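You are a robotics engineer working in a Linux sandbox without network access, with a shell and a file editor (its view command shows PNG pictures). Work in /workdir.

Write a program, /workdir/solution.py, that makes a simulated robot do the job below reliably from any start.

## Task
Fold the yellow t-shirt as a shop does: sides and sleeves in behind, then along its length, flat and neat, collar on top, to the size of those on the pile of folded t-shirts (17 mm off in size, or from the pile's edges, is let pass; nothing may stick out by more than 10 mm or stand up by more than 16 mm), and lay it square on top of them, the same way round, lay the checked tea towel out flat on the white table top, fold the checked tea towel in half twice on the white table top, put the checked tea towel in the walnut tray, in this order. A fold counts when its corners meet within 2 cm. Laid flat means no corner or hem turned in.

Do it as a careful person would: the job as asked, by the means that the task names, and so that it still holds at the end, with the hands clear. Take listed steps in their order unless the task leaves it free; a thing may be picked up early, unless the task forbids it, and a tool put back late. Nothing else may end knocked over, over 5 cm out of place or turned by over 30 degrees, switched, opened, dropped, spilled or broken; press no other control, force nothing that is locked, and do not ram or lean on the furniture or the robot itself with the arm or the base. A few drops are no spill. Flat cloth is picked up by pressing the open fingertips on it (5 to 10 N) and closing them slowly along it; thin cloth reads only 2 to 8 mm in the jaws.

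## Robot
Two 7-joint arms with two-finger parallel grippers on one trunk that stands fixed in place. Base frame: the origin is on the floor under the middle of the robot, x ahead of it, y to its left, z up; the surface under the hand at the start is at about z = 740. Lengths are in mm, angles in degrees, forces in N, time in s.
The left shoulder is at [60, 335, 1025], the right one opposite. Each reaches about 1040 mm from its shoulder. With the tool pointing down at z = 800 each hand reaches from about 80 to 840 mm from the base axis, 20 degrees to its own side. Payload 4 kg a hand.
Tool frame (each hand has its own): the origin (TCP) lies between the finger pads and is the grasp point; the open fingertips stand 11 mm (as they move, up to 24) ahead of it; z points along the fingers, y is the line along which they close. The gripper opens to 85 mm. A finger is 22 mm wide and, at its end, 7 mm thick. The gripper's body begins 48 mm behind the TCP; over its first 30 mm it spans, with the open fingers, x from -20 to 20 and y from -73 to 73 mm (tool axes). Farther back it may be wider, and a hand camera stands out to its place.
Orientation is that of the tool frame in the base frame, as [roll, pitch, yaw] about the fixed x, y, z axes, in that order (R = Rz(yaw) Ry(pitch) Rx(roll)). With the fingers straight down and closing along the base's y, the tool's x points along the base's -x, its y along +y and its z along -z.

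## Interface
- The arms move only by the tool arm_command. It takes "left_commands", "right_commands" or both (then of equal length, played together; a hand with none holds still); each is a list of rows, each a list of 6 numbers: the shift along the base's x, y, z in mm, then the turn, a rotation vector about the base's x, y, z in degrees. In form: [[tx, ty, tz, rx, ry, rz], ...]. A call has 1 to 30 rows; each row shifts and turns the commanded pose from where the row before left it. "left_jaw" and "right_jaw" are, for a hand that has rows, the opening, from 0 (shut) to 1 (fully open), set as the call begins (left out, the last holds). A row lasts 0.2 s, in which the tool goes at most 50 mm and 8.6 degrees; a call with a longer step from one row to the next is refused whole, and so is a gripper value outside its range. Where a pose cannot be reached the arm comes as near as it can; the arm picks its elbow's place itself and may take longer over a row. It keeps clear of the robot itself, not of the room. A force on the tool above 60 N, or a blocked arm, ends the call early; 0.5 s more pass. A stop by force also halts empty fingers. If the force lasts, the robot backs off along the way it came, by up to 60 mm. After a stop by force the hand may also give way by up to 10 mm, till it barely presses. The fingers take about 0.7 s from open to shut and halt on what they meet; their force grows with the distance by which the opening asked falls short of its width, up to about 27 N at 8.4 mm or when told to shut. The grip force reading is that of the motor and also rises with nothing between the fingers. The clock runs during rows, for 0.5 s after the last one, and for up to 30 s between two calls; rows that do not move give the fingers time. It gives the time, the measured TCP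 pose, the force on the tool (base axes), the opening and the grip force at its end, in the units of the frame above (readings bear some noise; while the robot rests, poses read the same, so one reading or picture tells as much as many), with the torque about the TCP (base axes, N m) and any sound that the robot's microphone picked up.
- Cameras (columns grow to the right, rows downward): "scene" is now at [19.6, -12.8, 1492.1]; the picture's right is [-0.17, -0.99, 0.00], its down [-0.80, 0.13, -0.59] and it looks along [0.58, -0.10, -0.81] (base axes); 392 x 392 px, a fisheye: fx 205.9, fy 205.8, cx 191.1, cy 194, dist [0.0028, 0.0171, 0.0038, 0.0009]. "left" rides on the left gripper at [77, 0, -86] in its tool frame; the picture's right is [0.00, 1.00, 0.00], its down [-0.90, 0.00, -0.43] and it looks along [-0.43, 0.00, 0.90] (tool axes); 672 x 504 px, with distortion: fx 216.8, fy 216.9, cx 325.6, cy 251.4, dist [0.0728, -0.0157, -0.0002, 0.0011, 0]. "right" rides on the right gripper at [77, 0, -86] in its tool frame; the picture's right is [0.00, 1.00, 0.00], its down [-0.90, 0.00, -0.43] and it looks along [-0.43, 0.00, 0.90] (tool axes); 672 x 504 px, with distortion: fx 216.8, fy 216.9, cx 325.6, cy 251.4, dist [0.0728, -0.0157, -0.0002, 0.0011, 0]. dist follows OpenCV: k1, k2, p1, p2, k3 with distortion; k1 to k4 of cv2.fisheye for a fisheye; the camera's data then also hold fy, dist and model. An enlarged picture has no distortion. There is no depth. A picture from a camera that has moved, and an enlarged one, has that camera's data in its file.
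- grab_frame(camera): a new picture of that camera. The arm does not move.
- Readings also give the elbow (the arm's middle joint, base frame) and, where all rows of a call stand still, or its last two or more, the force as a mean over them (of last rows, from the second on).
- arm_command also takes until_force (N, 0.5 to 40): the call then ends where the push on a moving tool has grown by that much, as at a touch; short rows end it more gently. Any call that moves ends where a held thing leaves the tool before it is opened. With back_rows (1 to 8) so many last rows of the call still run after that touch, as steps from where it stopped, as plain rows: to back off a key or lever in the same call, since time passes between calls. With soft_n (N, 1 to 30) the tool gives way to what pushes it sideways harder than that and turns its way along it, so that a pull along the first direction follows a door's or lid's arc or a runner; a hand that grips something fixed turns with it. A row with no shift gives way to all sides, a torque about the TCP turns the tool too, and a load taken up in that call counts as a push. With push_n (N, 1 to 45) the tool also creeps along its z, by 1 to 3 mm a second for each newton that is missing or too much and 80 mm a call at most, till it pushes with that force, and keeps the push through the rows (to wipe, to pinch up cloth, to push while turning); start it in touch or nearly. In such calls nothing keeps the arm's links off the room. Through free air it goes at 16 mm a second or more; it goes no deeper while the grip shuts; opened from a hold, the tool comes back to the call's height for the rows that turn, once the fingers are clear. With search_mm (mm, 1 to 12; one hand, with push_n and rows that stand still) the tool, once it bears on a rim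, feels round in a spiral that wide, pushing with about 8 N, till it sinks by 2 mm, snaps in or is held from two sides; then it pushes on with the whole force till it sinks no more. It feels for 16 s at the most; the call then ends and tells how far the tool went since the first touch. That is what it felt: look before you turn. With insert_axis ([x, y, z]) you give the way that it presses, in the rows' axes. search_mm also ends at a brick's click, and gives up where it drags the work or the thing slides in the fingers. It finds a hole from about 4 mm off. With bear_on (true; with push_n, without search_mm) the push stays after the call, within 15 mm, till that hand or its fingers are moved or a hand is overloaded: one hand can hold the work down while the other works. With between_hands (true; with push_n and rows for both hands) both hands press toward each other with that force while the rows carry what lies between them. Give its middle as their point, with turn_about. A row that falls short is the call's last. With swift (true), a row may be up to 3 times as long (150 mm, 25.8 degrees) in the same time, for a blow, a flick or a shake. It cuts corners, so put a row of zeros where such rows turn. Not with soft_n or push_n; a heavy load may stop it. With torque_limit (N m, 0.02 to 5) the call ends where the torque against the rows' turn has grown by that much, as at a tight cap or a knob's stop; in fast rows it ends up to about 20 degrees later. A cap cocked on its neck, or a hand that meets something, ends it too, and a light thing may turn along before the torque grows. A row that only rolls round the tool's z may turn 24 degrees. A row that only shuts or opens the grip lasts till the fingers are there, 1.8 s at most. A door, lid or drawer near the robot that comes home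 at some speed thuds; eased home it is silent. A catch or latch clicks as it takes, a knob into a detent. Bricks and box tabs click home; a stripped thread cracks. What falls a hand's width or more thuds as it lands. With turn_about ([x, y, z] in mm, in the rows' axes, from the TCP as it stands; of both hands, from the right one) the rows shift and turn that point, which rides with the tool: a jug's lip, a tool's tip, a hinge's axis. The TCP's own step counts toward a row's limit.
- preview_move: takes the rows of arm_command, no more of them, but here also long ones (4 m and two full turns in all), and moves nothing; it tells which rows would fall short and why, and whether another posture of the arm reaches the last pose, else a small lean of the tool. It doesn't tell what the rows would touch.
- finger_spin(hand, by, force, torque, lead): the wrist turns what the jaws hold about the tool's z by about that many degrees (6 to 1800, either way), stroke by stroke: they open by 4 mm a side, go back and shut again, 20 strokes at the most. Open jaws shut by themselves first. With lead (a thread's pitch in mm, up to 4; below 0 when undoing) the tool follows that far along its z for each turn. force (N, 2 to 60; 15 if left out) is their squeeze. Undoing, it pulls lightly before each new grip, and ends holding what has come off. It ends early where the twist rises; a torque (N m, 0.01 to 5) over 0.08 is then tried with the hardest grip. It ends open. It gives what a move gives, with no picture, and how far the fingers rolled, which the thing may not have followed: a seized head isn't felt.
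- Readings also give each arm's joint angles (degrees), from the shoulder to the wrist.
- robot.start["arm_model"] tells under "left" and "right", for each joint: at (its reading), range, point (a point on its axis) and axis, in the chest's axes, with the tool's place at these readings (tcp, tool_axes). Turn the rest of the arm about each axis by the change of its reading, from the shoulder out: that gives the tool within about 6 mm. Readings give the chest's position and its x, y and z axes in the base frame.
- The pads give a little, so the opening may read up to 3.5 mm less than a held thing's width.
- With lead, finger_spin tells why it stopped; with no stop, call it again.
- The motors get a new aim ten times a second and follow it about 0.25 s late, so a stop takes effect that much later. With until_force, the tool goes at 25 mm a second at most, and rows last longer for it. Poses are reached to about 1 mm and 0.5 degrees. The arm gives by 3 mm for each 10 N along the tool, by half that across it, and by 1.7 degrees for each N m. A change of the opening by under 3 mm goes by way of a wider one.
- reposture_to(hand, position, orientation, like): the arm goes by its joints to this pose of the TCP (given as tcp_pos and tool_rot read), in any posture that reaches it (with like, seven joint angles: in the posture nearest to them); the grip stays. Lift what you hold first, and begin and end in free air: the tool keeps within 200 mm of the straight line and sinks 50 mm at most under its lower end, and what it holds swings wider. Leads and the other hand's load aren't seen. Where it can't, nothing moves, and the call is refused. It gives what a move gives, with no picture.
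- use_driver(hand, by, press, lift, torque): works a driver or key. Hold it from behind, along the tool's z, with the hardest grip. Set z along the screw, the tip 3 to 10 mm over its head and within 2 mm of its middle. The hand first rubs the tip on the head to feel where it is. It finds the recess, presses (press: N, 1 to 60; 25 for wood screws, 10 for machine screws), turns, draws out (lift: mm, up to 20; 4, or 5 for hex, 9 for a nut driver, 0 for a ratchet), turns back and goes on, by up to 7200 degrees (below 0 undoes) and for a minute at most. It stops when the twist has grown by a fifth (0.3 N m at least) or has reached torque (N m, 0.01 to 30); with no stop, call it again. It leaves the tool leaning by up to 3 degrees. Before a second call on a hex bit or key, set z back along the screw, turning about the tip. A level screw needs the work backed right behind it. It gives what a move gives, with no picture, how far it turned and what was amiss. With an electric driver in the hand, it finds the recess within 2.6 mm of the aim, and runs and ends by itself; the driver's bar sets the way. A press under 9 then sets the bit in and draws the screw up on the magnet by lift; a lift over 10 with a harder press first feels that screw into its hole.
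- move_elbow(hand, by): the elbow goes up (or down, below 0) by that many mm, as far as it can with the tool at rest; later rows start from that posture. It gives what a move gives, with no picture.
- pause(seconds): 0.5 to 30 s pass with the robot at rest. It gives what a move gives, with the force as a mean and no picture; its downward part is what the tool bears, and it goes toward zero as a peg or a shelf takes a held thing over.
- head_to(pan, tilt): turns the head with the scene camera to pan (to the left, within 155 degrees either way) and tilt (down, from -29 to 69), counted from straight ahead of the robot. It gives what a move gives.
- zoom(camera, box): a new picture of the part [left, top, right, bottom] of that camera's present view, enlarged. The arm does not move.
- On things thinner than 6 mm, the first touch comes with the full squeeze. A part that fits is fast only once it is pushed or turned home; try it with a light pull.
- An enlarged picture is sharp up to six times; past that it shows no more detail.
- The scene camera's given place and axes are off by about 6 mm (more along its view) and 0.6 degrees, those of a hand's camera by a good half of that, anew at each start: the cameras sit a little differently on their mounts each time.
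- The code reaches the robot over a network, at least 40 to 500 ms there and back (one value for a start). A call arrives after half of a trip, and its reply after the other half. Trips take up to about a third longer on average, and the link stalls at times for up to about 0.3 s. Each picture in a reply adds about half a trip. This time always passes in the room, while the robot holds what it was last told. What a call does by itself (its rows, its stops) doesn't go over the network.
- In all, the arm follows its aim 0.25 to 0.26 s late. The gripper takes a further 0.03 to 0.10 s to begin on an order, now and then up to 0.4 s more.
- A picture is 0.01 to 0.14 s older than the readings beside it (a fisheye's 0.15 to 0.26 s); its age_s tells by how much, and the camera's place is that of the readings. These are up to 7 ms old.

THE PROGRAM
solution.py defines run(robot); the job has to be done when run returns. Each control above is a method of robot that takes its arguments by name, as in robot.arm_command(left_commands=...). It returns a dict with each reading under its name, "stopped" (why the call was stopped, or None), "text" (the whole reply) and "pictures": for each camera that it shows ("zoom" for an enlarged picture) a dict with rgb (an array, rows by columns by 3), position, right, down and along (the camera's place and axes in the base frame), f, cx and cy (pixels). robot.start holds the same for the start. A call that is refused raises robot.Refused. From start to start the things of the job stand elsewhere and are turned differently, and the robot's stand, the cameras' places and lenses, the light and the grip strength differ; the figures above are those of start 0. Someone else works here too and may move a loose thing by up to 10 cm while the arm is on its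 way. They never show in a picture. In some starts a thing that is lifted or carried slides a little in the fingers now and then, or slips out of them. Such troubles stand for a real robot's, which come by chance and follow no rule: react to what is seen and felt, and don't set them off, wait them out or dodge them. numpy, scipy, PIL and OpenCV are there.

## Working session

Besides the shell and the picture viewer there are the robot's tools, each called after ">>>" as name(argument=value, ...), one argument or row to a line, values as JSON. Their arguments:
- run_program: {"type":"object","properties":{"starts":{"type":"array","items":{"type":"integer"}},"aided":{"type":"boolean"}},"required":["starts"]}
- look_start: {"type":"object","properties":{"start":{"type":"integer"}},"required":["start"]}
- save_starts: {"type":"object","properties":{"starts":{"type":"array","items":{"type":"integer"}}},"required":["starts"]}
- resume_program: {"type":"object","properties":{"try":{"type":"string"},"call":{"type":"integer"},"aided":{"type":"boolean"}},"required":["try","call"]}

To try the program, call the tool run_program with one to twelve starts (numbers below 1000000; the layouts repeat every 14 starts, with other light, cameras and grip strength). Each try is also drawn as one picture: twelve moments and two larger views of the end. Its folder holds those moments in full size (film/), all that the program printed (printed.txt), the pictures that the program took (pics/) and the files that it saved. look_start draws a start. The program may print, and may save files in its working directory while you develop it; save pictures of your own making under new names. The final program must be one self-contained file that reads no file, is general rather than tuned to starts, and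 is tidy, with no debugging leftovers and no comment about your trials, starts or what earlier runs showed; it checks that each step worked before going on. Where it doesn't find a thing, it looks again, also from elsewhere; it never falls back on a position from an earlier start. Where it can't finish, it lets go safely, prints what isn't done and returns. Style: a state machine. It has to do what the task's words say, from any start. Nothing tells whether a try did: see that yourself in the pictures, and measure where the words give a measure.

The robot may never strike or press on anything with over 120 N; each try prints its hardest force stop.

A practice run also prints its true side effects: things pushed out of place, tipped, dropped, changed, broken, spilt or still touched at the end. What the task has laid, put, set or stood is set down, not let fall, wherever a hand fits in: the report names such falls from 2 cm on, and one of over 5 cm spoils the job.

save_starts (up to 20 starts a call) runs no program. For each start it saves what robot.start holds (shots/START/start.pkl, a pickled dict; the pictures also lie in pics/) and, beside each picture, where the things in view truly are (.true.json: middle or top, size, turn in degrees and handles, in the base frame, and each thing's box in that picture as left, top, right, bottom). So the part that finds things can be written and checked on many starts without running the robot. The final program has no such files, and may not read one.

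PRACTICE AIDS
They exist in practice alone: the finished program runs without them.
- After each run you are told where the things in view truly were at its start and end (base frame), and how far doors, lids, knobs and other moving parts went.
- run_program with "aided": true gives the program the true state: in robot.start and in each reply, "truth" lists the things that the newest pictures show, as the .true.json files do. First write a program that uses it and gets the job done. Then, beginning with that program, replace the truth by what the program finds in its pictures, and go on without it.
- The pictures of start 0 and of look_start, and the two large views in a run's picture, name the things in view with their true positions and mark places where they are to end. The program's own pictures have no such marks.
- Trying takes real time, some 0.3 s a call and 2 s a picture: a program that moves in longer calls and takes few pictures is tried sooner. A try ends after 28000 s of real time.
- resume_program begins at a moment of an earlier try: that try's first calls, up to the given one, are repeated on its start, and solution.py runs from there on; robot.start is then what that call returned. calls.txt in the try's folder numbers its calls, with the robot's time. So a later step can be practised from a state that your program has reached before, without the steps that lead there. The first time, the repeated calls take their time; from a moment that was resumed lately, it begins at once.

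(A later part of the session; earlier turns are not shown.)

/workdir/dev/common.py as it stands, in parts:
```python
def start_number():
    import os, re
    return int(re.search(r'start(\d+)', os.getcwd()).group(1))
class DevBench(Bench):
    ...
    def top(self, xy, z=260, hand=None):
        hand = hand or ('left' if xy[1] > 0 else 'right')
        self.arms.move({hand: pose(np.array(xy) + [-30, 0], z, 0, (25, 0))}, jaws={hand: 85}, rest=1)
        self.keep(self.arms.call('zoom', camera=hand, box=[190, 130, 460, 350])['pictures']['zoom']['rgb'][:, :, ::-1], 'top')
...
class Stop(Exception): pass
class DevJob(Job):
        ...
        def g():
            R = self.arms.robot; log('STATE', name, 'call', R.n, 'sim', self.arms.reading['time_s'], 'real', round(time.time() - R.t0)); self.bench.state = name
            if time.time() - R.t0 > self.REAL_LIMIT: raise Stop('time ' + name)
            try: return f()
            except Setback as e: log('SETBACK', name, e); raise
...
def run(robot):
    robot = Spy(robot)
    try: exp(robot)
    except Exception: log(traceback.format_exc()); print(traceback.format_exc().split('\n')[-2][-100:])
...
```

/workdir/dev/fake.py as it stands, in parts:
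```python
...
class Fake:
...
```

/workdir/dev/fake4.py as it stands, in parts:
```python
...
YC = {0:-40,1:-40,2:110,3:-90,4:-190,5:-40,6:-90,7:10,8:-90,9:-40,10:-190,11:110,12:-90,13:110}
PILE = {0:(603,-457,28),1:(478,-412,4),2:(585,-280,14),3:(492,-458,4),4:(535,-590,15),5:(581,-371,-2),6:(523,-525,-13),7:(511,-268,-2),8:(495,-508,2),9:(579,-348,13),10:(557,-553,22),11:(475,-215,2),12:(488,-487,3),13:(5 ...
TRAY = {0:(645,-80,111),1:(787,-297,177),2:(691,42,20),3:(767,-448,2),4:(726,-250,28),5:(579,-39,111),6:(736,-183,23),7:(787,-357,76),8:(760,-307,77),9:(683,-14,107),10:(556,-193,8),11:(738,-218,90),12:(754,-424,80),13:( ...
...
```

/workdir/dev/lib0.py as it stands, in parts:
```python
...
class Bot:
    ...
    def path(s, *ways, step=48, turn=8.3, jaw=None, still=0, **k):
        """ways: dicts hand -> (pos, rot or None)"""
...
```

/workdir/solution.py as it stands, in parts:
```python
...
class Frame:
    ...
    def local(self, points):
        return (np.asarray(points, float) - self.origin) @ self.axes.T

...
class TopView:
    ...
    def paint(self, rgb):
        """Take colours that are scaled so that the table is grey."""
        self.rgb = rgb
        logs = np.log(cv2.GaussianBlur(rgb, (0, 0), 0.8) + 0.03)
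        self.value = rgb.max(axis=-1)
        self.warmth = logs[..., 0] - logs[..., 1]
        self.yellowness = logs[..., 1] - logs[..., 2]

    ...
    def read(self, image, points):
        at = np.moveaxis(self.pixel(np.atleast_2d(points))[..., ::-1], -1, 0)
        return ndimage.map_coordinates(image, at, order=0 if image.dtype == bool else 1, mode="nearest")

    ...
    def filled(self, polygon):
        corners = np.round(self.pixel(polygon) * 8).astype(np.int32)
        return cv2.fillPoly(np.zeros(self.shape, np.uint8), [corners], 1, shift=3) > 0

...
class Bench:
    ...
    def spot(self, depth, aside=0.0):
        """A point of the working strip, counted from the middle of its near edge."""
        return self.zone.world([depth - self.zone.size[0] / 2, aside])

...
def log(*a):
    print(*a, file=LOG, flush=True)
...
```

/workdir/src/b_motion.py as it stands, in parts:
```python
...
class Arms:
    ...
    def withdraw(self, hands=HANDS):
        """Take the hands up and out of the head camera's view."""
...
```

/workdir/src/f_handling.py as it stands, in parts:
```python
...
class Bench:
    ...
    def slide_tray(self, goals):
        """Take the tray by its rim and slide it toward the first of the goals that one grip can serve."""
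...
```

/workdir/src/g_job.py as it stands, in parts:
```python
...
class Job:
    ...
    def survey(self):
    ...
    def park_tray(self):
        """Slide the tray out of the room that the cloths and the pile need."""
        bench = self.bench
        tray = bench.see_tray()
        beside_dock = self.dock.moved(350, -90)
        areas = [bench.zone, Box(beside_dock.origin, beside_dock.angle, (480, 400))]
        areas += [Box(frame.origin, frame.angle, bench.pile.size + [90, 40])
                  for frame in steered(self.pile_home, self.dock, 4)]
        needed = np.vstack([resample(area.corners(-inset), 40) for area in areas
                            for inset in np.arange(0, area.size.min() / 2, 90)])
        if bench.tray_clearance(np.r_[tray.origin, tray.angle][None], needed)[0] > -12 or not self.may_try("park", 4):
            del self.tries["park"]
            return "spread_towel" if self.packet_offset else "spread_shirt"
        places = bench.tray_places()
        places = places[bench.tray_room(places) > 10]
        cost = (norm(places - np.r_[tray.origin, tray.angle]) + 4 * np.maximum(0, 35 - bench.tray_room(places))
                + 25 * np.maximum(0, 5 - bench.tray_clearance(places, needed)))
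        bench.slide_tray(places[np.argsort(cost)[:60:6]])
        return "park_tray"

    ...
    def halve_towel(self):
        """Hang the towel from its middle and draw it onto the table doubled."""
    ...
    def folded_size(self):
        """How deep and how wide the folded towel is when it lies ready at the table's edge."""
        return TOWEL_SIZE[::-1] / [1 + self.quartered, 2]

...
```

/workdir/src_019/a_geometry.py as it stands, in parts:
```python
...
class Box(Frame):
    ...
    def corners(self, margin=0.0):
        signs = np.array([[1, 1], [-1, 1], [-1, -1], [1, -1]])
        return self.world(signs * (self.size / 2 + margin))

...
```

```bash
cd /workdir && tail -n +331 src/g_job.py; cat dev/harness.py dev/common.py dev/e10.py dev/e12.py
```

```text
        return (towel.area > least_area * TOWEL_SIZE.prod() and (TOWEL_SIZE - towel.side_lengths()).max() < shortfall
                and towel.corner_losses().max() < corner_loss)

    def overhang(self):
        return self.bench.spot(0)[0] - self.towel.border[:, 0].min()

    def spread_towel(self):
        """Choose what the towel needs next to lie flat and square. Handling curls its corners, which is allowed for."""
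        towel = self.see_towel()
        curl = min(self.tries["open lift"], 7)
        flat = self.lies_open(0.938 - 0.002 * curl, 21 + 2 * curl, 13 + curl)
        square = abs(towel.skew()) < 12 and self.overhang() < -5
        self.mark(2, flat and self.lies_open(0.93, 28, 17) and self.overhang() < 0)
        if not self.lies_open(0.923, 50, 24):
            return "lift_towel"
        if not self.tries["stroke"]:
            return "smooth_towel"
        if not square and self.lies_open(0.925, 32, 17) and self.may_try("tug", 3):
            return "square_towel"
        if flat and abs(towel.skew()) < 17:
            return "halve_towel"
        return "smooth_towel" if self.tries["stroke"] < 2 and not flat else "lift_towel"

    def lift_towel(self):
        """Lift the towel by a hem if one shows, else by two tips, else by one, and lay it down trailing."""
        towel, tries = self.towel, self.tries
        nearly_open = towel.area > 0.85 * TOWEL_SIZE.prod()
        tries["idle lift"] = 0 if towel.area > 1.04 * self.best_area or nearly_open else tries["idle lift"] + 1
        tries["open lift"] += nearly_open
        tries["stroke"] = tries["tug"] = 0
        self.best_area = 0 if nearly_open else max(self.best_area, towel.area)
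        lifts = self.sound_sides() if nearly_open else self.hems_and_tips() if tries["idle lift"] < 3 else ()
        for (ends, is_hem), slack in itertools.product(lifts, (16, 50)):
            with contextlib.suppress(OutOfReach):
                self.note("lift", is_hem, ends)
                self.last_held = self.bench.lift_and_lay(
                    self.hem_grips(ends) if is_hem else [towel.tip_grip(end, 21) for end in ends],
                    lambda span: np.interp(span, [270, 370, 470], [425, 300, 270]),
                    outward=np.mean(ends, axis=0) - towel.centre, opening=38, middle=265, release=24,
                    slack=slack if is_hem else 50, wipe=is_hem)
                return "spread_towel"
        tip = max(towel.tips(), default=0,
                  key=lambda i: towel.corner_likeness(i) + norm(towel.border[i] - towel.centre) / 300
                  - max(0, towel.border[i][0] - 780) / 150)
        self.note("trail", towel.border[tip])
        self.last_held, self.best_area, tries["idle lift"] = np.empty((0, 2)), 0, 0
        self.bench.trail_out(towel.tip_grip(towel.border[tip], 20), 470)
        return "spread_towel"

    def hem_grips(self, ends):
        """Pinches across a hem; after a lift that opened nothing farther in, where they take the top layer alone."""
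        along = unit(ends[1] - ends[0])
        inset = (32, 40) if self.tries["idle lift"] else (19, 13)
        return [(end + inset[0] * sign * along + inset[1] * left_of(along), heading(along) + 90)
                for end, sign in zip(ends, (1, -1))]

    def just_held(self, ends):
        return all((norm(self.last_held - end) < 75).any() for end in ends)

    def sound_sides(self):
        """The sides of a nearly open towel, the soundest first: what is turned in opens when it trails."""
        towel = self.towel
        short = np.maximum(0, (0.98 * TOWEL_SIZE - towel.side_lengths()).ravel())
        flaws = np.maximum(0, towel.corner_losses()) + 0.3 * (short + np.roll(short, 1))
        sides = np.stack([towel.corners, np.roll(towel.corners, -1, axis=0)], axis=1)
        facing_robot = unit(sides.mean(axis=1) - towel.centre)[:, 0] < -0.5
        cost = flaws + np.roll(flaws, -1) + 0.5 * short + 20 * facing_robot + [25 * self.just_held(s) for s in sides]
        return [(ends, True) for ends in sides[np.argsort(cost)]]

    def hems_and_tips(self):
        """(two points, whether they end a hem) to lift the towel by, most promising first."""
        towel = self.towel
        hems = [(ends, True) for score, *ends in towel.hems() if score > 0.45 and not self.just_held(ends)]
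        corner = {tip: towel.corner_likeness(tip) for tip in towel.tips()}
        pairs = []
        for i, j in itertools.combinations(corner, 2):
            ends = towel.border[[i, j]]
            if norm(ends[0] - ends[1]) > 150 and not self.just_held(ends):
                pairs.append((norm(ends[0] - ends[1]) + 150 * (corner[i] + corner[j]), ends))
        tips = [(ends, False) for score, ends in sorted(pairs, key=lambda pair: -pair[0]) if score > 330]
        return hems[:3] + tips[:2]

    def smooth_towel(self):
        """Stroke along the long hems out over the corners; the second time along those that fall short."""
        towel = self.towel
        shortfalls = (0.985 * TOWEL_SIZE - towel.side_lengths()).ravel()
        for hem in (0, 2) if self.may_try("stroke", 1) else np.flatnonzero(shortfalls >= min(8, shortfalls.max())):
            ends = towel.corners[[hem, (hem + 1) % 4]]
            out = unit(ends - ends[::-1])
            inward = left_of(out[1])
            starts = np.array([towel.closest(point) for point in ends - (50 if hem % 2 else 62) * out]) + 13 * inward
            with contextlib.suppress(OutOfReach):
                self.note("stroke", hem)
                self.bench.stroke_out(starts, ends + 22 * out + 8 * inward - starts)
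            if abs(out[0, 0]) > 0.5:
                self.arms.withdraw()
        return "spread_towel"

    def square_towel(self):
        """Draw an overhanging towel onto the table, or one long hem of a skewed towel along itself."""
        towel = self.towel
        if self.overhang() > -5:
            far = towel.corners[np.argsort(towel.corners[:, 0])[2:]]
            self.bench.tug(strokes(far + 0.2 * (towel.centre - far), [self.overhang() + 35, 0]))
        else:
            ends = min(towel.corners[:2], towel.corners[2:], key=lambda hem: hem[:, 0].sum())
            out = unit(ends - ends[::-1])
            self.bench.tug(strokes(ends - 40 * out + 14 * left_of(out[1]), 0.8 * towel.skew() * out[1]), 3)
        return "spread_towel"

    def halve_towel(self):
        """Hang the towel from its middle and draw it onto the table doubled."""
        bench, towel = self.bench, self.towel
        self.best_area, self.tries["side grip"] = 0.55 * TOWEL_SIZE.prod(), 0
        lengthwise, crosswise = unit([[1, -1, -1, 1], [1, 1, -1, -1]] @ towel.corners)
        middle = Frame(towel.corners.mean(axis=0), heading(left_of(lengthwise) + crosswise))
        crease, span = between(middle.world(np.c_[towel.crossing(middle, 0), [0, 0]]), -30 * np.sign(middle.origin[1]))
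        goal = Frame(bench.spot(50 + TOWEL_SIZE[0] / 2), 0)
        bench.fold_under(crease, span - 32, goal, TOWEL_SIZE[0] / 2, release=6, opening=34, wipe=True)
        return "check_fold"

    def folded_size(self):
        """How deep and how wide the folded towel is when it lies ready at the table's edge."""
        return TOWEL_SIZE[::-1] / [1 + self.quartered, 2]

    def slide_towel(self, depth):
        """Slide the folded towel till it lies square to the table's edge with its near end at that depth.

        Returns False if it lies so already. The near end may droop, so it is reckoned from the far one.
        """
        box, size = self.towel.box, self.folded_size() - 2
        angle = 30 + wrap(box.angle + 90 * self.quartered - 30, 180)
        here = Frame(box.origin, angle).moved((box.size[int(self.quartered)] - size[0]) / 2)
        goal = Frame((self.bench.spot(depth + size[0] / 2)[0], here.origin[1]), 0)
        self.note("beyond", goal.origin[0] - here.origin[0], angle * 10)
        if abs(angle) < 1.7 and norm(goal.origin - here.origin) < 4.5:
            return False
        points = (size / 2 - [52, 26]) * np.array([[1 if angle > 45 else -1, 1], [-1, -1]])
        frames = [here.toward(goal, part) for part in np.linspace(0, 1, 2 + round(abs(angle) / 15))]
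        self.bench.tug([[pose(frame.world(point), 5 + 3 * self.quartered, frame.angle + 90) for frame in frames]
                        for point in points])
        return True

    def check_fold(self):
        """See that the layers lie on each other: a corner that missed would make the outline larger."""
        towel = self.see_towel(4)
        self.quartered = bool(towel.area < 0.36 * TOWEL_SIZE.prod())
        size = np.sort(self.folded_size())[::-1]
        excess = bounding_box(towel.border, towel.box.angle).size - size
        self.note("folded?", towel.box.size - size, excess, towel.side_lengths() - size, towel.corner_losses())
        if self.fault(excess.max() > (20 if self.quartered else 15) or (towel.side_lengths() - size).min() < -22
                      or self.bench.tray.beyond(towel.border).min() < 0 or self.tries["side grip"] > 3, "towel's fold"):
            return "clear_tray"
        self.mark(3, self.quartered)
        if abs(wrap(towel.box.angle + 90 * self.quartered, 180)) > 15:
            self.slide_towel(20)
            return "check_fold"
        return "edge_towel"

    def towel_ends(self):
        """The folded towel's (left, right) near corners, far corners and grips before the table's edge."""
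        near, far = (np.array([self.towel.extreme(ray(way * SIDE[hand])) for hand in HANDS]) for way in (135, 45))
        return near, far, np.c_[[self.bench.spot(-self.EDGE_GRIP)[0]] * 2, near[:, 1] + [-20, 20]]

    def tray_goal(self):
        return np.array([self.bench.spot(245)[0], self.towel.centre[1], 90])

    def tray_ready(self):
        tray = self.bench.tray
        return norm(tray.origin - self.tray_goal()[:2]) < 45 and abs(wrap(tray.angle - 90, 180)) < 4

    def edge_towel(self):
        """Slide the folded towel till its near end overhangs the table's edge."""
        if self.slide_towel(-32 if self.quartered else -21):
            self.see_towel(4)
            return "edge_towel"
        if not self.quartered:
            return "quarter_towel"
        return "load_tray" if self.tray_ready() else "fetch_tray"

    def quarter_towel(self):
        """Turn the overhanging end over onto the far one, corners onto corners."""
        self.tries["side grip"] += 1
        near, far, grips = self.towel_ends()
        far_end = self.towel.box.origin[0] + self.towel.box.size[0] / 2
        to_end = grips[:, 0] - (far_end - TOWEL_SIZE[1] + 2)
        self.bench.fold_over(grips, np.c_[far_end - to_end - 1, grips[:, 1] + far[0, 1] - near[0, 1] + [0, 2]])
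        return "check_fold"

    def fetch_tray(self):
        """Slide the tray up behind the folded towel."""
        self.bench.see_tray()
        if self.tray_ready():
            return "check_fold"
        self.bench.slide_tray([self.tray_goal()])
        return "fetch_tray"

    def load_tray(self):
        """Hang the towel from its last fold and lay it on the tray's floor."""
        self.tries["side grip"] += 1
        near, _, grips = self.towel_ends()
        self.bench.lift_over_rim(grips, grips + self.bench.tray.origin - [80, 0] - near.mean(axis=0))
        return "check_towel"

    def check_towel(self):
        """See that the towel lies within the tray's rims and is still folded."""
        tray = self.bench.see_tray()
        border = Cloth(*self.bench.look("towel"), TRAY_FLOOR + 3, TRAY_FLOOR + 9).border
        excess = bounding_box(border, fit_box(border).angle).size - TOWEL_SIZE / 2
        self.note("in tray?", tray.beyond(border).max(), excess)
        if self.fault(tray.beyond(border).max() > 0 or excess.max() > 16 or excess.min() < -30, "towel in the tray"):
            return "clear_tray"
        self.mark(4)
        return "return_tray"

    def clear_tray(self):
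        """Get a towel that is to be folded anew off the tray."""
        bench, towel = self.bench, self.see_towel()
        self.mark(3, False)
        if bench.tray.beyond(towel.border).min() > 0:
            return "park_tray"
        bench.lift_off(towel, bench.tray, TRAY_HEIGHT)
        self.best_area = 0
        return "clear_tray"

    def return_tray(self):
        bench, home = self.bench, self.tray_home
        tray = bench.see_tray()
        self.note("tray from home", tray.origin - home.origin, wrap(tray.angle - home.angle, 180))
        if norm(tray.origin - home.origin) > 20 or abs(wrap(tray.angle - home.angle, 180)) > 10:
            bench.slide_tray([np.r_[home.origin, home.angle]])
            return "return_tray"
        self.mark(5)
        return "finished"

    def note(self, *values):
        pass

    def fault(self, found, what):
        if found:
            print(f"The {what} is not neat; doing it again.")
        return found


def run(robot):
    Job(robot).run()
# ---- development harness
import time, pickle, json, traceback
SH, TW = 'yellow t-shirt', 'checked tea towel'
LOG = open('log.txt', 'a')
def log(*a):
    print(*a, file=LOG, flush=True)
def rnd(v, n=0):
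    v = np.round(np.asarray(v, float), n)
    return (v.astype(int) if n == 0 else v).tolist()
class Spy:
    def __init__(s, robot):
        s._r = robot; s.start = robot.start; s.Refused = robot.Refused; s.truth = {}; s.n = 0; s.t0 = time.time()
        s._t(robot.start)
    def _t(s, r):
        for t in r.get('truth') or []: s.truth[t['name']] = t
    def show(s, name):
        t = s.truth.get(name)
        if t: log('   T', name[:6], {k: rnd(t[k], 2 if k == 'lies_open' else 0) for k in ('own_corners', 'neck', 'lies_open', 'top_z', 'corners', 'centre', 'yaw') if k in t})
    def __getattr__(s, name):
        f = getattr(s._r, name)
        def g(**k):
            t = time.time()
            try: r = f(**k)
            except s.Refused as e:
                log('REFUSED', name, e); raise
            s.n += 1; s._t(r)
            msg = '%d %s real %.1f (%.0f)' % (s.n, name, time.time() - t, time.time() - s.t0)
            if 'left_tcp_pos' in r:
                n = max([len(v) for a, v in k.items() if a.endswith('commands')] + [0])
                msg += ' sim %.1f rows %d %s %s' % (r['time_s'], n, {a: (round(v, 2) if isinstance(v, float) else v) for a, v in k.items() if not isinstance(v, list)} or '', r['stopped'] or '')
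                for h in HANDS:
                    if h + '_commands' in k or k.get('hand') == h:
                        msg += '\n      %s %s F%s w%.1f g%.0f q%s' % (h[0], rnd(r[h + '_tcp_pos'], 1), rnd(r.get(h + '_mean force', r[h + '_contact_force']), 1), r[h + '_gripper_width'], r[h + '_finger_force'], rnd(r[h + '_joint angles']))
                for l in r['text'].split('\n'):
                    if not l.startswith(('left_', 'right_', 'time_s', 'chest', 'head', 'left joints', 'right joints', 'stopped')): msg += '\n     !! ' + l
            elif name == 'preview_move': msg += ' ' + r['text']
            for c, p in r['pictures'].items():
                cv2.imwrite('c%03d_%s.png' % (s.n, k.get('camera', c)), p['rgb'][:, :, ::-1])
                json.dump({a: (np.asarray(v).tolist()) for a, v in p.items() if a != 'rgb'}, open('c%03d_%s.json' % (s.n, k.get('camera', c)), 'w'))
            log(msg)
            return r
        return g
SHIRT_XY = [(770,341),(789,308),(799,521),(796,297),(786,136),(809,328),(794,323),(778,440),(787,250),(785,367),(787,184),(773,509),(780,293),(793,504)]
def start_number():
    import os, re
    return int(re.search(r'start(\d+)', os.getcwd()).group(1))
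def start_number():
    import os, re
    return int(re.search(r'start(\d+)', os.getcwd()).group(1))
class DevBench(Bench):
    name = SH; k = 0
    def hung(self, span):
        log('SPAN', round(span))
    def held(self):
        p = np.array([self.arms.measured(h)[0] for h in HANDS if self.arms.holds(h)])
        self.keep(self.eye.picture(np.vstack([p + [120, 160, 0], p - [120, 160, 0], np.c_[p[:, :2], [740] * len(p)]])).data['rgb'][:, :, ::-1], 'held')
    def keep(self, im, tag):
        self.k += 1; cv2.imwrite('v%02d_%s_%s.jpg' % (self.k, self.state, tag), im); log('PIC', self.k, 'call', self.arms.robot.n); self.arms.robot.show(self.name)
    def dump(self, v, name):
        im = np.clip(v.rgb[:, :, ::-1] * 160, 0, 255).astype(np.uint8).copy()
        H = max(im.shape[:2] + (360,)); im = np.pad(im, ((0, H - im.shape[0]), (0, H - im.shape[1]), (0, 0)))
        self.keep(im, name); P = self.pile
        pickle.dump(dict(high=v.high, mm=v.mm, camera=v.camera, rgb=v.rgb.astype(np.float16), table=(self.table.origin, self.table.size), truth=self.arms.robot.truth.get(self.name), all=self.arms.robot.truth, pile=(P.origin, P.angle, P.size)), open('v%02d_%s_%s.pkl' % (self.k, self.state, name), 'wb'))
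    def look(self, name):
        self.name = SH if name == 'shirt' else TW
        v, m = super().look(name); self.dump(v, name)
        return v, m
    def top(self, xy, z=260, hand=None):
        hand = hand or ('left' if xy[1] > 0 else 'right')
        self.arms.move({hand: pose(np.array(xy) + [-30, 0], z, 0, (25, 0))}, jaws={hand: 85}, rest=1)
        self.keep(self.arms.call('zoom', camera=hand, box=[190, 130, 460, 350])['pictures']['zoom']['rgb'][:, :, ::-1], 'top')
Bench = DevBench
class Stop(Exception): pass
class DevJob(Job):
    LENIENT = ('packet', 'towel fold', 'towel in the tray'); REAL_LIMIT = 3300
    def __init__(self, robot):
        super().__init__(robot)
        for name in self.STATES: setattr(self, name, self.traced(name, getattr(self, name)))
    def traced(self, name, f):
        def g():
            R = self.arms.robot; log('STATE', name, 'call', R.n, 'sim', self.arms.reading['time_s'], 'real', round(time.time() - R.t0)); self.bench.state = name
            if time.time() - R.t0 > self.REAL_LIMIT: raise Stop('time ' + name)
            try: return f()
            except Setback as e: log('SETBACK', name, e); raise
        return g
    def note(self, *v): log('NOTE', *[x if isinstance(x, (str, bool)) else rnd(x) for x in v])
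    def fault(self, found, what):
        if found: log('FAULT', what)
        return found and what not in self.LENIENT
def run(robot):
    robot = Spy(robot)
    try: exp(robot)
    except Exception: log(traceback.format_exc()); print(traceback.format_exc().split('\n')[-2][-100:])
class TowelJob(DevJob):
    LENIENT = ('packet', 'towel in the tray')
    def see_towel(self, th=2.0):
        t = super().see_towel(th); self.res(t); return t
    def res(self, t=None):
        if TW not in self.arms.robot.truth: return
        T = self.arms.robot.truth[TW]; c = np.array(T['own_corners']) - [0, 0, 740]; st = self.bench.state
        head = ['RES', st[:7], 'p%d' % self.bench.k, 'c%d' % self.arms.robot.n, T['lies_open'], 'top', round(T['top_z'] - 740)]
        if st == 'spread_towel':
            more = []
            if t.area > 0.85 * TOWEL_SIZE.prod(): more = ['sides', rnd(norm(c - np.roll(c, -1, 0)) - [294, 436, 294, 436]), 'z', rnd(c[:, 2]), 'D', round(norm(c[0] - c[2]) - norm(c[1] - c[3])), 'vis', round(100 * t.area / TOWEL_SIZE.prod()), rnd((t.side_lengths() - TOWEL_SIZE).ravel()), rnd(t.corner_losses()), 'D', round(t.skew())]
            log(*head, *more)
        elif T['lies_open'] > 0.36: log(*head, rnd(c[0] - c[3]), rnd(c[1] - c[2]), 'x', rnd(np.sort(c[:, 0])[:2]), 'z', rnd(c[:, 2]))
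        else: log(*head, 'rel', rnd(c - np.r_[c.mean(0)[:2], 0]), 'MAX', round(norm(c[:, None] - c).max()), 'mean', rnd(c.mean(0)[:2]))
    def check_towel(self):
        r = super().check_towel(); self.res(); self.bench.top(self.bench.tray.origin, 170); return r
class J(TowelJob):
    REAL_LIMIT = 1700
    def square_towel(self):
        if self.mode == 0: return super().square_towel()
        t = self.towel; self.tugs += 1; c = t.corners; hem = 0 if c[:2, 0].sum() < c[2:, 0].sum() else 2
        ends = c[[hem, hem + 1]]; out = unit(ends - ends[::-1]); inward = left_of(out[1])
        if self.mode == 1: self.bench.tug(ends - 40 * out + 14 * inward, np.array([out[1] * t.skew() / 1.66 * 1.2] * 2))
        else:
            b = c[int(t.skew() > 0)::2]; o = unit(b - b[::-1]); d = np.sign(o @ out[1])[:, None] * out[1]
            self.bench.tug(b - 25 * o - 110 * d, (1 + abs(t.skew()) / 3.3) * d)
        return 'spread_towel'
    def check_towel(self):
        super().check_towel(); self.bench.top(self.bench.tray.origin, 170); raise Stop('end')
STARTS = [97, 100, 105, 109, 111, 114, 119, 123, 125, 128, 133, 137]
def exp(robot):
    s = start_number(); j = J(robot); k = STARTS.index(s) if s in STARTS else 0
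    j.mode = k % 3; j.GRAB = [(9, 8, 36), (9, 11, 36), (4, 6, 28), (15, 8, 44)][k % 4]
    log('VARIANT', j.mode, j.GRAB)
    j.survey(); j.packet_offset = (1, 0, 0); j.run('park_tray')
class J(TowelJob):
    REAL_LIMIT = 4300; LENIENT = ('packet', 'towel in the tray')
    def check_shirt(self):
        r = super().check_shirt(); self.bench.top(self.bench.pile.origin, 230); return r
    def check_towel(self):
        r = super().check_towel(); self.bench.top(self.bench.tray.origin, 170); return r
def exp(robot):
    s = start_number(); j = J(robot); k = s % 14
    j.TOW_HEIGHT = (70, 85, 100)[k % 3]; j.PILE_RELEASE = (10, 16)[k % 2]
    log('VARIANT', j.TOW_HEIGHT, j.PILE_RELEASE)
    j.run()
```

```bash
cd /workdir && cat /tmp/hv.py; echo ------; cat dev/fake4.py; echo -----; cat dev/fake.py; nproc; free -g
```

```text
import sys, os, time, types, numpy as np
sys.path.insert(0, '/workdir/dev'); sys.path.insert(0, '/tmp'); from fake import Fake; from far import g, load
Box = g['Box']; D = g['DevBench']; D.held = D.top = D.dump = lambda *a: None
out = []; fw = g['Arms'].first_workable
def first(s, plans): out.append('%.0f/%d' % (min([c for c, _ in plans] or [-1]), len(plans))); return fw(s, plans)
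g['Arms'].first_workable = first
j = g['Job'](g['Spy'](Fake(67))); b = j.bench; b.table = Box((697, 0), 0, (690, 1190)); b.state = 'x'
def towel(c, a, size):
    box = Box(c, a, size); t = g['Towel'].__new__(g['Towel']); t.box = box; t.corners = box.corners(); t.border = g['resample'](t.corners, 2); t.centre = box.origin; return t
def attempt(f):
    j.arms.withdraw()
    try: f()
    except g['Setback'] as e: out[-1] += '!'
for y0 in (-20, 30, 100, 170):
    b.zone = Box((697, y0), 0, (690, 510)); out.clear()
    for x, a in ((600, 0), (570, 12), (620, -12), (575, 88), (610, 92), (640, 80), (600, 100)):
        j.towel = towel((x, y0 + 10), a, (436, 294)); attempt(j.halve_towel)
    out.append('turn'); j.quartered = False; j.towel = towel((511, y0), 90, (292, 214)); attempt(lambda: j.slide_towel(20))
    j.towel = towel((518, y0), 2, (292, 214)); attempt(lambda: j.slide_towel(-21))
    j.towel = towel((477, y0), 0, (292, 214)); attempt(j.quarter_towel)
    j.quartered = True; j.towel = towel((550, y0), 91, (215, 144)); attempt(lambda: j.slide_towel(-32))
    print(y0, *out)
v, T, d = load('011_start67/v07'); j.towel = g['Towel'](v, g['towel_mask'](v, T), T); j.towel_lifts = lambda t, n: g['J'].towel_lifts(j, t, n); out.clear()
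attempt(j.lift_towel); attempt(j.smooth_towel); attempt(j.square_towel); print(out, j.turned_over, j.towel.box.origin, j.towel.box.angle)
------
# scripted dry run of the state machine: checks planning per layout
import sys, os, cv2, time, numpy as np
sys.path.insert(0, '/workdir/dev'); from fake import Fake
YC = {0:-40,1:-40,2:110,3:-90,4:-190,5:-40,6:-90,7:10,8:-90,9:-40,10:-190,11:110,12:-90,13:110}
PILE = {0:(603,-457,28),1:(478,-412,4),2:(585,-280,14),3:(492,-458,4),4:(535,-590,15),5:(581,-371,-2),6:(523,-525,-13),7:(511,-268,-2),8:(495,-508,2),9:(579,-348,13),10:(557,-553,22),11:(475,-215,2),12:(488,-487,3),13:(573,-301,3)}
TRAY = {0:(645,-80,111),1:(787,-297,177),2:(691,42,20),3:(767,-448,2),4:(726,-250,28),5:(579,-39,111),6:(736,-183,23),7:(787,-357,76),8:(760,-307,77),9:(683,-14,107),10:(556,-193,8),11:(738,-218,90),12:(754,-424,80),13:(649,109,145)}
def synth(g, pts):
    v = g['TopView'](pts.min(0) - 40, pts.max(0) + 40, 1.0, 0, np.array([20, 0, 750.])); m = v.filled(pts)
    rgb = np.ones(v.shape + (3,), np.float32); rgb[m] *= 1.2
    c = np.linalg.norm(v.points - pts.mean(0), axis=-1) < 15; rgb[c] = (1.2, .2, .2); v.paint(rgb); return v, m
def go(n, verbose):
    d = f'/tmp/fake_start{n}'; os.system(f'rm -rf {d}; mkdir {d}'); os.chdir(d)
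    g = {'__name__': 'sol'}; exec(compile(open('/workdir/solution.py').read(), '/workdir/solution.py', 'exec'), g)
    Box, Fr = g['Box'], g['Frame']; D = g['DevBench']; D.held = D.hung = D.top = D.calibrate = D.dump = D.close_view = lambda *a: None; L = n % 14; p = PILE[L]
    W = dict(pile=Box(p[:2], p[2] + 90, (223, 182)), tray=Box(TRAY[L][:2], TRAY[L][2], (270, 194)), heap=np.array([500., YC[L] + 360]), sheap=np.array([790., YC[L] + 370]), n={})
    out = []
    def overview(B):
        B.arms.withdraw(); B.table = Box((699, YC[L]), 0, (690, 1190)); B.cloth_borders = {}
        if 'towelpts' in W: B.cloth_borders['towel'] = g['resample'](W['towelpts'], 12)
        else: B.cloth_borders['towel'] = W['heap'] + 105 * g['ray'](np.arange(0, 360, 15))
        if B.state in ('survey', 'park_tray'): B.cloth_borders['shirt'] = W['sheap'] + 110 * g['ray'](np.arange(0, 360, 15))
        return 1
    D.overview = overview; g['find_pile'] = lambda *a: W['pile']; g['find_tray'] = lambda *a: W['tray']; g['Arms'].feel_height = lambda *a: 40
    half = np.array([(-5,151),(262,157),(250,198),(342,243),(395,130),(428,62),(438,50),(421,0)], float); T = np.vstack([half, half[-2::-1] * [1, -1]])
    def look(B, name):
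        B.arms.withdraw(); y0 = B.zone.origin[1]; s = B.state; i = W['n'][s] = W['n'].get(s, -1) + 1; J = W['job']
        if s == 'spread_shirt': pts = [np.array([[600, y0 + 100], [700, y0 - 110], [800, y0 + 100.]]), Fr((950, y0), 180).world(np.clip(T, [120, -300], 500)), Fr((812, y0), 180).world(T)][min(i, 2)]
        elif s == 'fold_second_side': W['F'] = J.shirt_frame; pts = W['F'].world(np.clip(T, [-9, -300], [500, 90]))
        elif s == 'fetch_pile': pts = W['F'].world(np.clip(T, [-9, -90], [500, 90]))
        elif name == 'shirt': pts = (W['pile'].corners() - [20, 0]) * 750 / 698 + [20, 0]
        elif s == 'spread_towel': raise g['Stop']('ok')
        elif s == 'x': pts = [W['heap'] + 100 * g['ray'](np.arange(0, 360, 72)), np.array([[580, y0 + 280], [520, y0], [580, y0 - 190], [640, y0.item()]]), Box((590, y0) if n % 2 else (660, y0), 90 * (n % 2), (436, 294)).corners()][min(i, 2)]
        elif s == 'quarter_towel': pts = Box(J.fold_edge.world([-100, 0]), J.fold_edge.angle, (218, 294)).corners()
        else: pts = W['towelpts'] = Box(J.fold_edge.world([-65, 0]), J.fold_edge.angle, (147, 218)).corners()
        return synth(g, pts)
    D.look = look
    def intray(J): W['towelpts'] = W['tray'].corners(-30); return True
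    g['Job'].towel_in_tray = intray
    init = g['Job'].__init__
    def ini(J, r): init(J, r); W['job'] = J
    g['Job'].__init__ = ini
    B0 = D.__mro__[1]; pp, sh, tg = B0.push_pile, B0.shift_heap, B0.tray_grips
    def push(B, goal): pp(B, goal); W['pile'] = Box(goal.origin, goal.angle, B.pile.size); out.append('pile->%s' % g['rnd'](np.r_[goal.origin, goal.angle]))
    def shift(B, a, b): sh(B, a, b); W['heap'] = b + [12, 0]; out.append('heap->%s' % g['rnd'](b))
    def grips(B, route): W['route'] = route; return tg(B, route)
    st = B0.slide_tray
    def slide(B, goals): st(B, goals); r = W['route']; W['tray'] = Box(r[-1, :2], r[-1, 2], B.tray.size); out.append('tray->%s/%d' % (g['rnd'](r[-1]), len(r)))
    D.push_pile, D.shift_heap, D.tray_grips, D.slide_tray = push, shift, grips, slide
    fw = g['Arms'].first_workable
    def first(s, plans):
        plan = fw(s, plans); out.append('%s:%.0f' % (W['job'].bench.state[5:8], min(c for c, _ in plans)))
        if verbose: print(out[-1], {h[0]: [g['rnd'](t[0]), g['rnd'](s.within_reach(h, t[-1]))] for h, t in plan.items()})
        return plan
    g['Arms'].first_workable = first
    f = Fake(n); t = time.process_time(); g['run'](f); print(n, 'y0', W['job'].bench.zone.origin[1], 'sim %.0f cpu %.0f' % (f.t, time.process_time() - t), ' '.join(out)); os.system('grep FAULT log.txt')
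if __name__ == '__main__':
    for n in map(int, sys.argv[1:]): go(n, len(sys.argv) == 2)
-----
import pickle, json, numpy as np, sys, os
from scipy.spatial.transform import Rotation as R
class Fake:
    class Refused(Exception): pass
    def __init__(s, n):
        s.start = pickle.load(open(f'/workdir/shots/{n%14}/start.pkl','rb')); s.r = dict(s.start); s.t = 0
        s.start['truth'] = sum([json.load(open(f'/workdir/shots/{n%14}/pics/000_{c}.true.json'))['things'] for c in ('scene','left','right')], [])
    def _o(s): return dict(s.r, pictures={}, time_s=s.t)
    def arm_command(s, **k):
        for h in ('left','right'):
            rows = k.get(h+'_commands', []); assert len(rows) <= 30
            for r in rows:
                m = 3 if k.get('swift') else 1
                assert np.linalg.norm(r[:3]) <= 50*m and np.linalg.norm(r[3:]) <= 8.6*m, r
                s.r[h+'_tcp_pos'] = list(np.add(s.r[h+'_tcp_pos'], r[:3]))
                s.r[h+'_tool_rot'] = list((R.from_rotvec(r[3:],degrees=True)*R.from_euler('xyz',s.r[h+'_tool_rot'],degrees=True)).as_euler('xyz',degrees=True))
            if h+'_jaw' in k: s.r[h+'_gripper_width'] = max(3, 85*k[h+'_jaw']); s.r[h+'_finger_force'] = 27*(k[h+'_jaw']==0)
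        s.t += 0.7 + 0.2*max(len(k.get(h+'_commands', [])) for h in ('left','right'))
        return s._o()
    def reposture_to(s, hand, position, orientation, like):
        s.r[hand+'_tcp_pos'] = position; s.r[hand+'_tool_rot'] = orientation; s.r[hand+'_joint angles'] = like; return s._o()
    def head_to(s, **k): return s._o()
    def pause(s, **k): return s._o()
    def preview_move(s, **k): return dict(text='ok', stopped=None, pictures={})
    def grab_frame(s, camera): return dict(text='ok', stopped=None, pictures={camera: s.start['pictures'][camera]})
    def zoom(s, camera, box): return dict(text='ok', stopped=None, pictures={'zoom': s.start['pictures'][camera]})
if __name__ == '__main__':
    for n in map(int, sys.argv[1:]):
        d = f'/tmp/fake_start{n}'; os.system(f'rm -rf {d}; mkdir {d}'); os.chdir(d)
        g = {'__name__': 'sol'}; exec(compile(open('/workdir/solution.py').read(), '/workdir/solution.py', 'exec'), g); f = Fake(n); g['run'](f); print(n, 'sim', f.t)
2
               total        used        free      shared  buff/cache   available
Mem:               3           0           3           0           0           3
Swap:              0           0           0
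```

```bash
cd /workdir && sed -i 's/-30 \* np.sign(middle.origin\[1\])/30 * np.sign(middle.origin[1])/' src/g_job.py && cat /tmp/far.py | head -20 && cat > dev/e12.py <<'EOF'
class J(TowelJob):
    REAL_LIMIT = 5000; LENIENT = ('folded shirt', 'towel in the tray')
    def check_shirt(self):
        r = super().check_shirt(); self.bench.top(self.bench.pile.origin, 230); return r
def exp(robot):
    J(robot).run()
EOF
cat > dev/e10.py <<'EOF'
class J(TowelJob):
    REAL_LIMIT = 2700; LENIENT = ('towel in the tray',)
    def return_tray(self): raise Stop('end')
def exp(robot):
    j = J(robot); j.survey(); j.packet_offset = (1, 0, 0); j.run('park_tray')
EOF
./build.sh dev/common.py dev/e10.py && sed -i 's/j.towel_lifts = lambda t, n: g\[.J.\].towel_lifts(j, t, n); //; s/j.turned_over, //' /tmp/hv.py && cd /tmp && python3 /tmp/hv.py
```

```text
import sys, glob, pickle, numpy as np, os
os.chdir('/tmp'); g = {'__name__': 'sol'}; exec(open('/workdir/solution.py').read(), g)
def load(f):
    d = pickle.load(open(glob.glob(f'/workdir/runs/{f}*.pkl')[0], 'rb')); rgb = d['rgb'].astype(np.float32)
    v = g['TopView'](d['high'] - (np.array(rgb.shape[:2]) - 0.5) * d['mm'], d['high'], d['mm'], 0, d['camera']); v.paint(rgb); return v, g['Box'](d['table'][0], 0, d['table'][1]), d
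if __name__ == '__main__':
  for f in sys.argv[1:]:
    v, T, d = load(f); t = g['Towel'](v, g['towel_mask'](v, T), T, 4); r = g['rnd']
    near, far = (np.array([t.extreme(g['ray'](way * s)) for s in (1, -1)]) for way in (135, 45))
    print(f, 'edge', r(T.origin[0] - 345), 'near', r(near), 'far', r(far), 'box', r(t.box.origin), r(t.box.angle), r(t.box.size), 'true', r(d['truth']['own_corners']))
2104 solution.py
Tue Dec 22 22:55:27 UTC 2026
-20 27/785 27/785 27/785 72/201 69/236 126/6 50/410 turn 9/766 30/448 32/446
30 26/773 26/773 26/773 57/319 77/184 63/278 102/39 turn 13/765 30/448 32/447
100 25/723 25/748 25/723 70/314 87/184 86/181 99/108 turn 20/744 33/449 33/425
170 27/702 28/717 27/702 94/169 113/85 140/25 117/67 turn 25/741 33/438 33/437
['158/184', '34/666', '39/1156', '51/271'] [591.65533539 196.75307792] 3.4264176821279744
```

```bash
cd /tmp && cat > /tmp/hv2.py <<'EOF'
import sys, os, time, types, numpy as np
sys.path.insert(0, '/workdir/dev'); sys.path.insert(0, '/tmp'); from fake import Fake; from far import g, load
Box = g['Box']; D = g['DevBench']; D.held = D.top = D.dump = lambda *a: None; r = g['rnd']
out = []; fw = g['Arms'].first_workable
def first(s, plans):
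    out.append('%.0f/%d' % (min([c for c, _ in plans] or [-1]), len(plans))); p = fw(s, plans)
    out.append(str({h[0]: r(t[0][[0,1,3,4,5]]) + [r(t[-1][3])] for h, t in p.items()}).replace(' ', '')); return p
g['Arms'].first_workable = first
j = g['Job'](g['Spy'](Fake(67))); b = j.bench; b.table = Box((697, 0), 0, (690, 1190)); b.state = 'x'
def towel(c, a, size):
    box = Box(c, a, size); t = g['Towel'].__new__(g['Towel']); t.box = box; t.corners = box.corners(); t.border = g['resample'](t.corners, 2); t.centre = box.origin; return t
bt = g['between']
for y0 in (-20, 30, 100, 170):
    b.zone = Box((697, y0), 0, (690, 510))
    for x, a in ((600, 88), (620, 82), (620, 98)):
        out.clear()
        for sg in (1, -1):
            g['between'] = lambda p, h: bt(p, 30 * sg)
            j.towel = towel((x, y0 + 10), a, (436, 294)); j.arms.withdraw()
            try: j.halve_towel()
            except g['Setback'] as e: out[-1] += '!'
        print(y0, x, a, *out)
EOF
python3 /tmp/hv2.py
```

```text
-20 600 88 65/226 {'l':[469,-5,-2,12,0,-90],'r':[731,-15,-2,7,0,-90]} 77/174 {'l':[731,-15,-7,9,-1,85],'r':[469,-5,-2,12,0,90]}
-20 620 82 58/277 {'l':[490,8,-8,12,-2,-90],'r':[750,-28,-3,9,0,-85]} 109/22 {'l':[750,-28,-13,13,-3,85],'r':[490,8,2,25,1,100]}
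-20 620 98 106/12 {'l':[490,-28,-2,25,-1,-100],'r':[750,8,8,11,2,-90]} 58/294 {'l':[750,8,-2,10,0,80],'r':[490,-28,8,12,2,90]}
30 600 88 65/268 {'l':[469,45,-2,12,0,-90],'r':[731,35,8,11,2,-80]} 82/78 {'l':[731,35,-2,5,0,90],'r':[469,45,3,12,1,95]}
30 620 82 60/295 {'l':[490,58,-8,12,-2,-90],'r':[750,22,2,13,0,-80]} 126/2 {'l':[750,22,2,10,0,100],'r':[490,58,2,25,1,100]}
30 620 98 102/55 {'l':[490,22,-2,25,-1,-100],'r':[750,58,18,14,5,-80]} 56/264 {'l':[750,58,8,7,1,90],'r':[490,22,8,12,2,90]}
100 600 88 77/221 {'l':[469,115,-2,12,0,-90],'r':[731,105,8,18,3,-80]} 103/3 {'l':[731,105,8,0,0,100],'r':[469,115,8,25,3,100]}
100 620 82 78/217 {'l':[490,128,-8,12,-2,-90],'r':[750,92,2,21,1,-80]} -1/0!
100 620 98 101/106 {'l':[490,92,-2,12,0,-100],'r':[750,128,18,21,7,-80]} 67/140 {'l':[750,128,8,2,0,90],'r':[490,92,13,12,3,95]}
170 600 88 105/150 {'l':[469,185,-2,12,0,-90],'r':[731,175,8,28,4,-80]} -1/0!
170 620 82 125/71 {'l':[490,198,-8,25,-3,-90],'r':[750,162,2,32,1,-80]} -1/0!
170 620 98 129/42 {'l':[490,162,8,25,3,-90],'r':[750,198,18,30,10,-80]} 88/22 {'l':[750,198,18,-1,0,100],'r':[490,162,18,11,4,100]}
```

```bash
cd /workdir && sed -i 's/30 \* np.sign(middle.origin\[1\])/heading(middle.origin)/' src/g_job.py && cat > dev/e10.py <<'EOF'
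class J(TowelJob):
    REAL_LIMIT = 2900; LENIENT = ('folded shirt', 'towel in the tray')
    def return_tray(self): raise Stop('end')
    def check_shirt(self):
        r = super().check_shirt(); self.bench.top(self.bench.pile.origin, 230); return r
def exp(robot):
    j = J(robot)
    if start_number() % 14 in (7, 11, 2, 13): j.survey(); j.packet_offset = (1, 0, 0); j.run('park_tray')
    else: j.run()
EOF
./build.sh dev/common.py dev/e10.py && cat > dev/fake6.py <<'EOF'
# dry run of the towel states with drawn towels
import sys, os, cv2, time, numpy as np
sys.path.insert(0, '/workdir/dev'); from fake import Fake; from fake4 import YC, PILE, TRAY
def go(n, bad):
    d = f'/tmp/fake_start{n}'; os.system(f'rm -rf {d}; mkdir {d}'); os.chdir(d)
    g = {'__name__': 'sol'}; exec(compile(open('/workdir/solution.py').read(), '/workdir/solution.py', 'exec'), g)
    Box, Fr = g['Box'], g['Frame']; D = g['DevBench']; D.held = D.hung = D.top = D.calibrate = D.dump = D.close_view = lambda *a: None; L = n % 14; p = PILE[L]
    W = dict(pile=Box(p[:2], p[2] + 90, (223, 182)), tray=Box(TRAY[L][:2], TRAY[L][2], (270, 194)), towel=Box((560, YC[L] + 360), 20, (260, 200)), bad=bad)
    def overview(B):
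        B.arms.withdraw(); B.table = Box((699, YC[L]), 0, (690, 1190)); B.cloth_borders = {'towel': g['resample'](W['towel'].corners(), 12)}; return 1
    D.overview = overview; g['find_pile'] = lambda *a: W['pile']; g['find_tray'] = lambda *a: W['tray']; g['Arms'].feel_height = lambda *a: 40
    def look(B, name):
        B.arms.withdraw(); b = W['towel']; pts = b.corners()
        v = g['TopView'](pts.min(0) - 40, pts.max(0) + 40, 1.0, 0, np.array([20, 0, 750.])); m = v.filled(pts)
        l = np.floor((b.local(v.points) + b.size / 2) / 21).astype(int) % 2; k = (1 - l).sum(-1)
        rgb = np.ones(v.shape + (3,), np.float32); rgb[m] = np.array([[1.2, 1.2, 1.2], [1.2, .8, .8], [1.1, .25, .25]])[k[m]]; v.paint(rgb); B.cloth_borders['towel'] = g['resample'](pts, 12)
        return v, g['towel_mask'](v, B.table)
    D.look = look; B0 = D.__mro__[1]; J = g['Job']; tg = B0.tray_grips
    def after(cls, name, f, base=None):
        o = getattr(base or cls, name)
        def w(s, *a, **k): r = o(s, *a, **k); f(s, *a); return r
        setattr(cls, name, w)
    def grips(B, route): W['route'] = route; return tg(B, route)
    D.tray_grips = grips
    after(D, 'slide_tray', lambda B, *a: W.update(tray=Box(W['route'][-1, :2], W['route'][-1, 2], B.tray.size)))
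    after(D, 'lift_and_lay', lambda B, *a: W.update(towel=Box(B.spot(265), 88 * (n % 2), (436, 294))))
    after(D, 'trail_out', lambda B, *a: W.update(towel=Box(B.spot(a[3] if len(a) > 3 else 230), 88, (436, 120))))
    after(D, 'fold_under', lambda B, *a: W.update(towel=Box(B.spot(160), 91, (294, 218))))
    after(D, 'fold_over', lambda B, *a: W.update(towel=Box(B.spot(200), 91, (218, 146))))
    def intray(B, *a): W.update(towel=Box(W['tray'].origin, 90, (218 + 60 * W['bad'], 146)), bad=0)
    after(D, 'lift_over_rim', intray)
    def slid(j, depth): s = j.folded_size() - 2; W.update(towel=Box((j.bench.spot(depth + s[0] / 2)[0], W['towel'].origin[1]), 0, s))
    after(J, 'slide_towel', slid)
    g['TowelJob'].res = lambda *a: None; g['J'].LENIENT = (); g['J'].return_tray = J.return_tray
    f = Fake(n); t = time.process_time(); j = g['J'](g['Spy'](f)); j.survey(); j.packet_offset = (1, 0, 0); j.run('park_tray')
    print(n, 'sim %.0f cpu %.0f' % (f.t, time.process_time() - t), flush=True); os.system("grep STATE log.txt | cut -d' ' -f2 | tr '\\n' ' '; echo")
for a in sys.argv[1:]: go(abs(int(a)), int(a) < 0)
EOF
python3 dev/fake6.py 7 -2 -4 2>&1 | tail -30; python3 dev/fake4.py 0 4 2>&1 | tail
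```

```text
2108 solution.py
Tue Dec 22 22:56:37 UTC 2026
Not done: fold the t-shirt and lay it on the pile; put the pile back in its place
7 sim 208 cpu 3
survey park_tray spread_towel lift_towel spread_towel smooth_towel spread_towel halve_towel check_fold check_fold edge_towel edge_towel quarter_towel check_fold edge_towel edge_towel fetch_tray fetch_tray check_fold edge_towel load_tray check_towel return_tray return_tray 
Not done: fold the t-shirt and lay it on the pile; put the pile back in its place
2 sim 462 cpu 9
survey park_tray park_tray spread_towel lift_towel spread_towel smooth_towel spread_towel halve_towel check_fold check_fold edge_towel edge_towel quarter_towel check_fold edge_towel edge_towel fetch_tray fetch_tray check_fold edge_towel load_tray check_towel clear_tray clear_tray park_tray park_tray spread_towel lift_towel spread_towel smooth_towel spread_towel halve_towel check_fold check_fold edge_towel edge_towel quarter_towel check_fold edge_towel edge_towel fetch_tray fetch_tray check_fold edge_towel load_tray check_towel return_tray return_tray 
park_tray: no way to move the tray
park_tray: no way to move the tray
park_tray: no way to move the tray
park_tray: no way to move the tray
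park_tray: no way to move the tray
park_tray: no way to move the tray
park_tray: no way to move the tray
park_tray: no way to move the tray
park_tray: no way to move the tray
park_tray: no way to move the tray
park_tray: no way to move the tray
park_tray: no way to move the tray
Giving up in park_tray.
Not done: fold the t-shirt and lay it on the pile; put the pile back in its place; fold the tea towel in half twice; put the tea towel in the tray
4 sim 633 cpu 24
survey park_tray park_tray spread_towel lift_towel spread_towel smooth_towel spread_towel halve_towel check_fold check_fold edge_towel edge_towel quarter_towel check_fold edge_towel edge_towel fetch_tray fetch_tray check_fold edge_towel load_tray check_towel clear_tray clear_tray park_tray park_tray park_tray park_tray park_tray spread_towel lift_towel spread_towel smooth_towel spread_towel halve_towel check_fold clear_tray clear_tray park_tray park_tray park_tray park_tray park_tray spread_towel lift_towel spread_towel smooth_towel spread_towel halve_towel check_fold clear_tray clear_tray park_tray park_tray park_tray park_tray return_pile return_pile return_pile return_pile return_pile return_tray return_tray 
sol.Stop: ok
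0 y0 30.0 sim 222 cpu 3 tray->[884, -385, 96]/7 d_s:0 heap->[488, 370] shi:37 shi:2 fir:19 heap->[924, 370] fir:56 sec:13 _pi:5 pile->[486, -170, 90] ont:58 ont:4 n_p:6 pile->[603, -457, 118]
sol.Stop: ok
4 y0 -20.0 sim 222 cpu 3 tray->[804, -395, -2]/7 d_s:1 heap->[488, 285] shi:37 shi:2 fir:20 heap->[924, 285] fir:56 sec:11 _pi:5 pile->[477, -187, 90] ont:52 ont:4 n_p:6 pile->[535, -590, 105]
```

```bash
cd /workdir && python3 - <<'EOF'
p='src/g_job.py'; s=open(p).read()
s=s.replace("""        bench.slide_tray(places[np.argsort(cost)[:60:6]])
""","""        places = places[np.argsort(cost)]
        sides = np.sign(bench.zone.local(places[:, :2])[:, 1])
        bench.slide_tray([*places[sides == sides[0]][:48:6], *places[sides != sides[0]][:48:12]])
""")
open(p,'w').write(s)
EOF
./build.sh dev/common.py dev/e10.py && python3 dev/fake6.py -4 -10 -14 2>&1 | cut -c1-700 | tail -30
```

```text
2110 solution.py
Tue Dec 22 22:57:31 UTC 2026
Not done: fold the t-shirt and lay it on the pile; put the pile back in its place
4 sim 484 cpu 12
survey park_tray park_tray spread_towel lift_towel spread_towel smooth_towel spread_towel halve_towel check_fold check_fold edge_towel edge_towel quarter_towel check_fold edge_towel edge_towel fetch_tray fetch_tray check_fold edge_towel load_tray check_towel clear_tray clear_tray park_tray park_tray park_tray park_tray park_tray spread_towel lift_towel spread_towel smooth_towel spread_towel halve_towel check_fold check_fold edge_towel edge_towel quarter_towel check_fold edge_towel edge_towel fetch_tray fetch_tray check_fold edge_towel load_tray check_towel return_tray return_tray 
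Not done: fold the t-shirt and lay it on the pile; put the pile back in its place
10 sim 484 cpu 12
survey park_tray park_tray spread_towel lift_towel spread_towel smooth_towel spread_towel halve_towel check_fold check_fold edge_towel edge_towel quarter_towel check_fold edge_towel edge_towel fetch_tray fetch_tray check_fold edge_towel load_tray check_towel clear_tray clear_tray park_tray park_tray park_tray park_tray park_tray spread_towel lift_towel spread_towel smooth_towel spread_towel halve_towel check_fold check_fold edge_towel edge_towel quarter_towel check_fold edge_towel edge_towel fetch_tray fetch_tray check_fold edge_towel load_tray check_towel return_tray return_tray 
Not done: fold the t-shirt and lay it on the pile; put the pile back in its place
14 sim 494 cpu 12
survey park_tray park_tray spread_towel lift_towel spread_towel smooth_towel spread_towel halve_towel check_fold check_fold edge_towel edge_towel quarter_towel check_fold edge_towel edge_towel fetch_tray fetch_tray check_fold edge_towel load_tray check_towel clear_tray clear_tray park_tray park_tray park_tray park_tray park_tray spread_towel lift_towel spread_towel smooth_towel spread_towel halve_towel check_fold check_fold edge_towel edge_towel quarter_towel check_fold edge_towel edge_towel fetch_tray fetch_tray check_fold edge_towel load_tray check_towel return_tray return_tray 
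```

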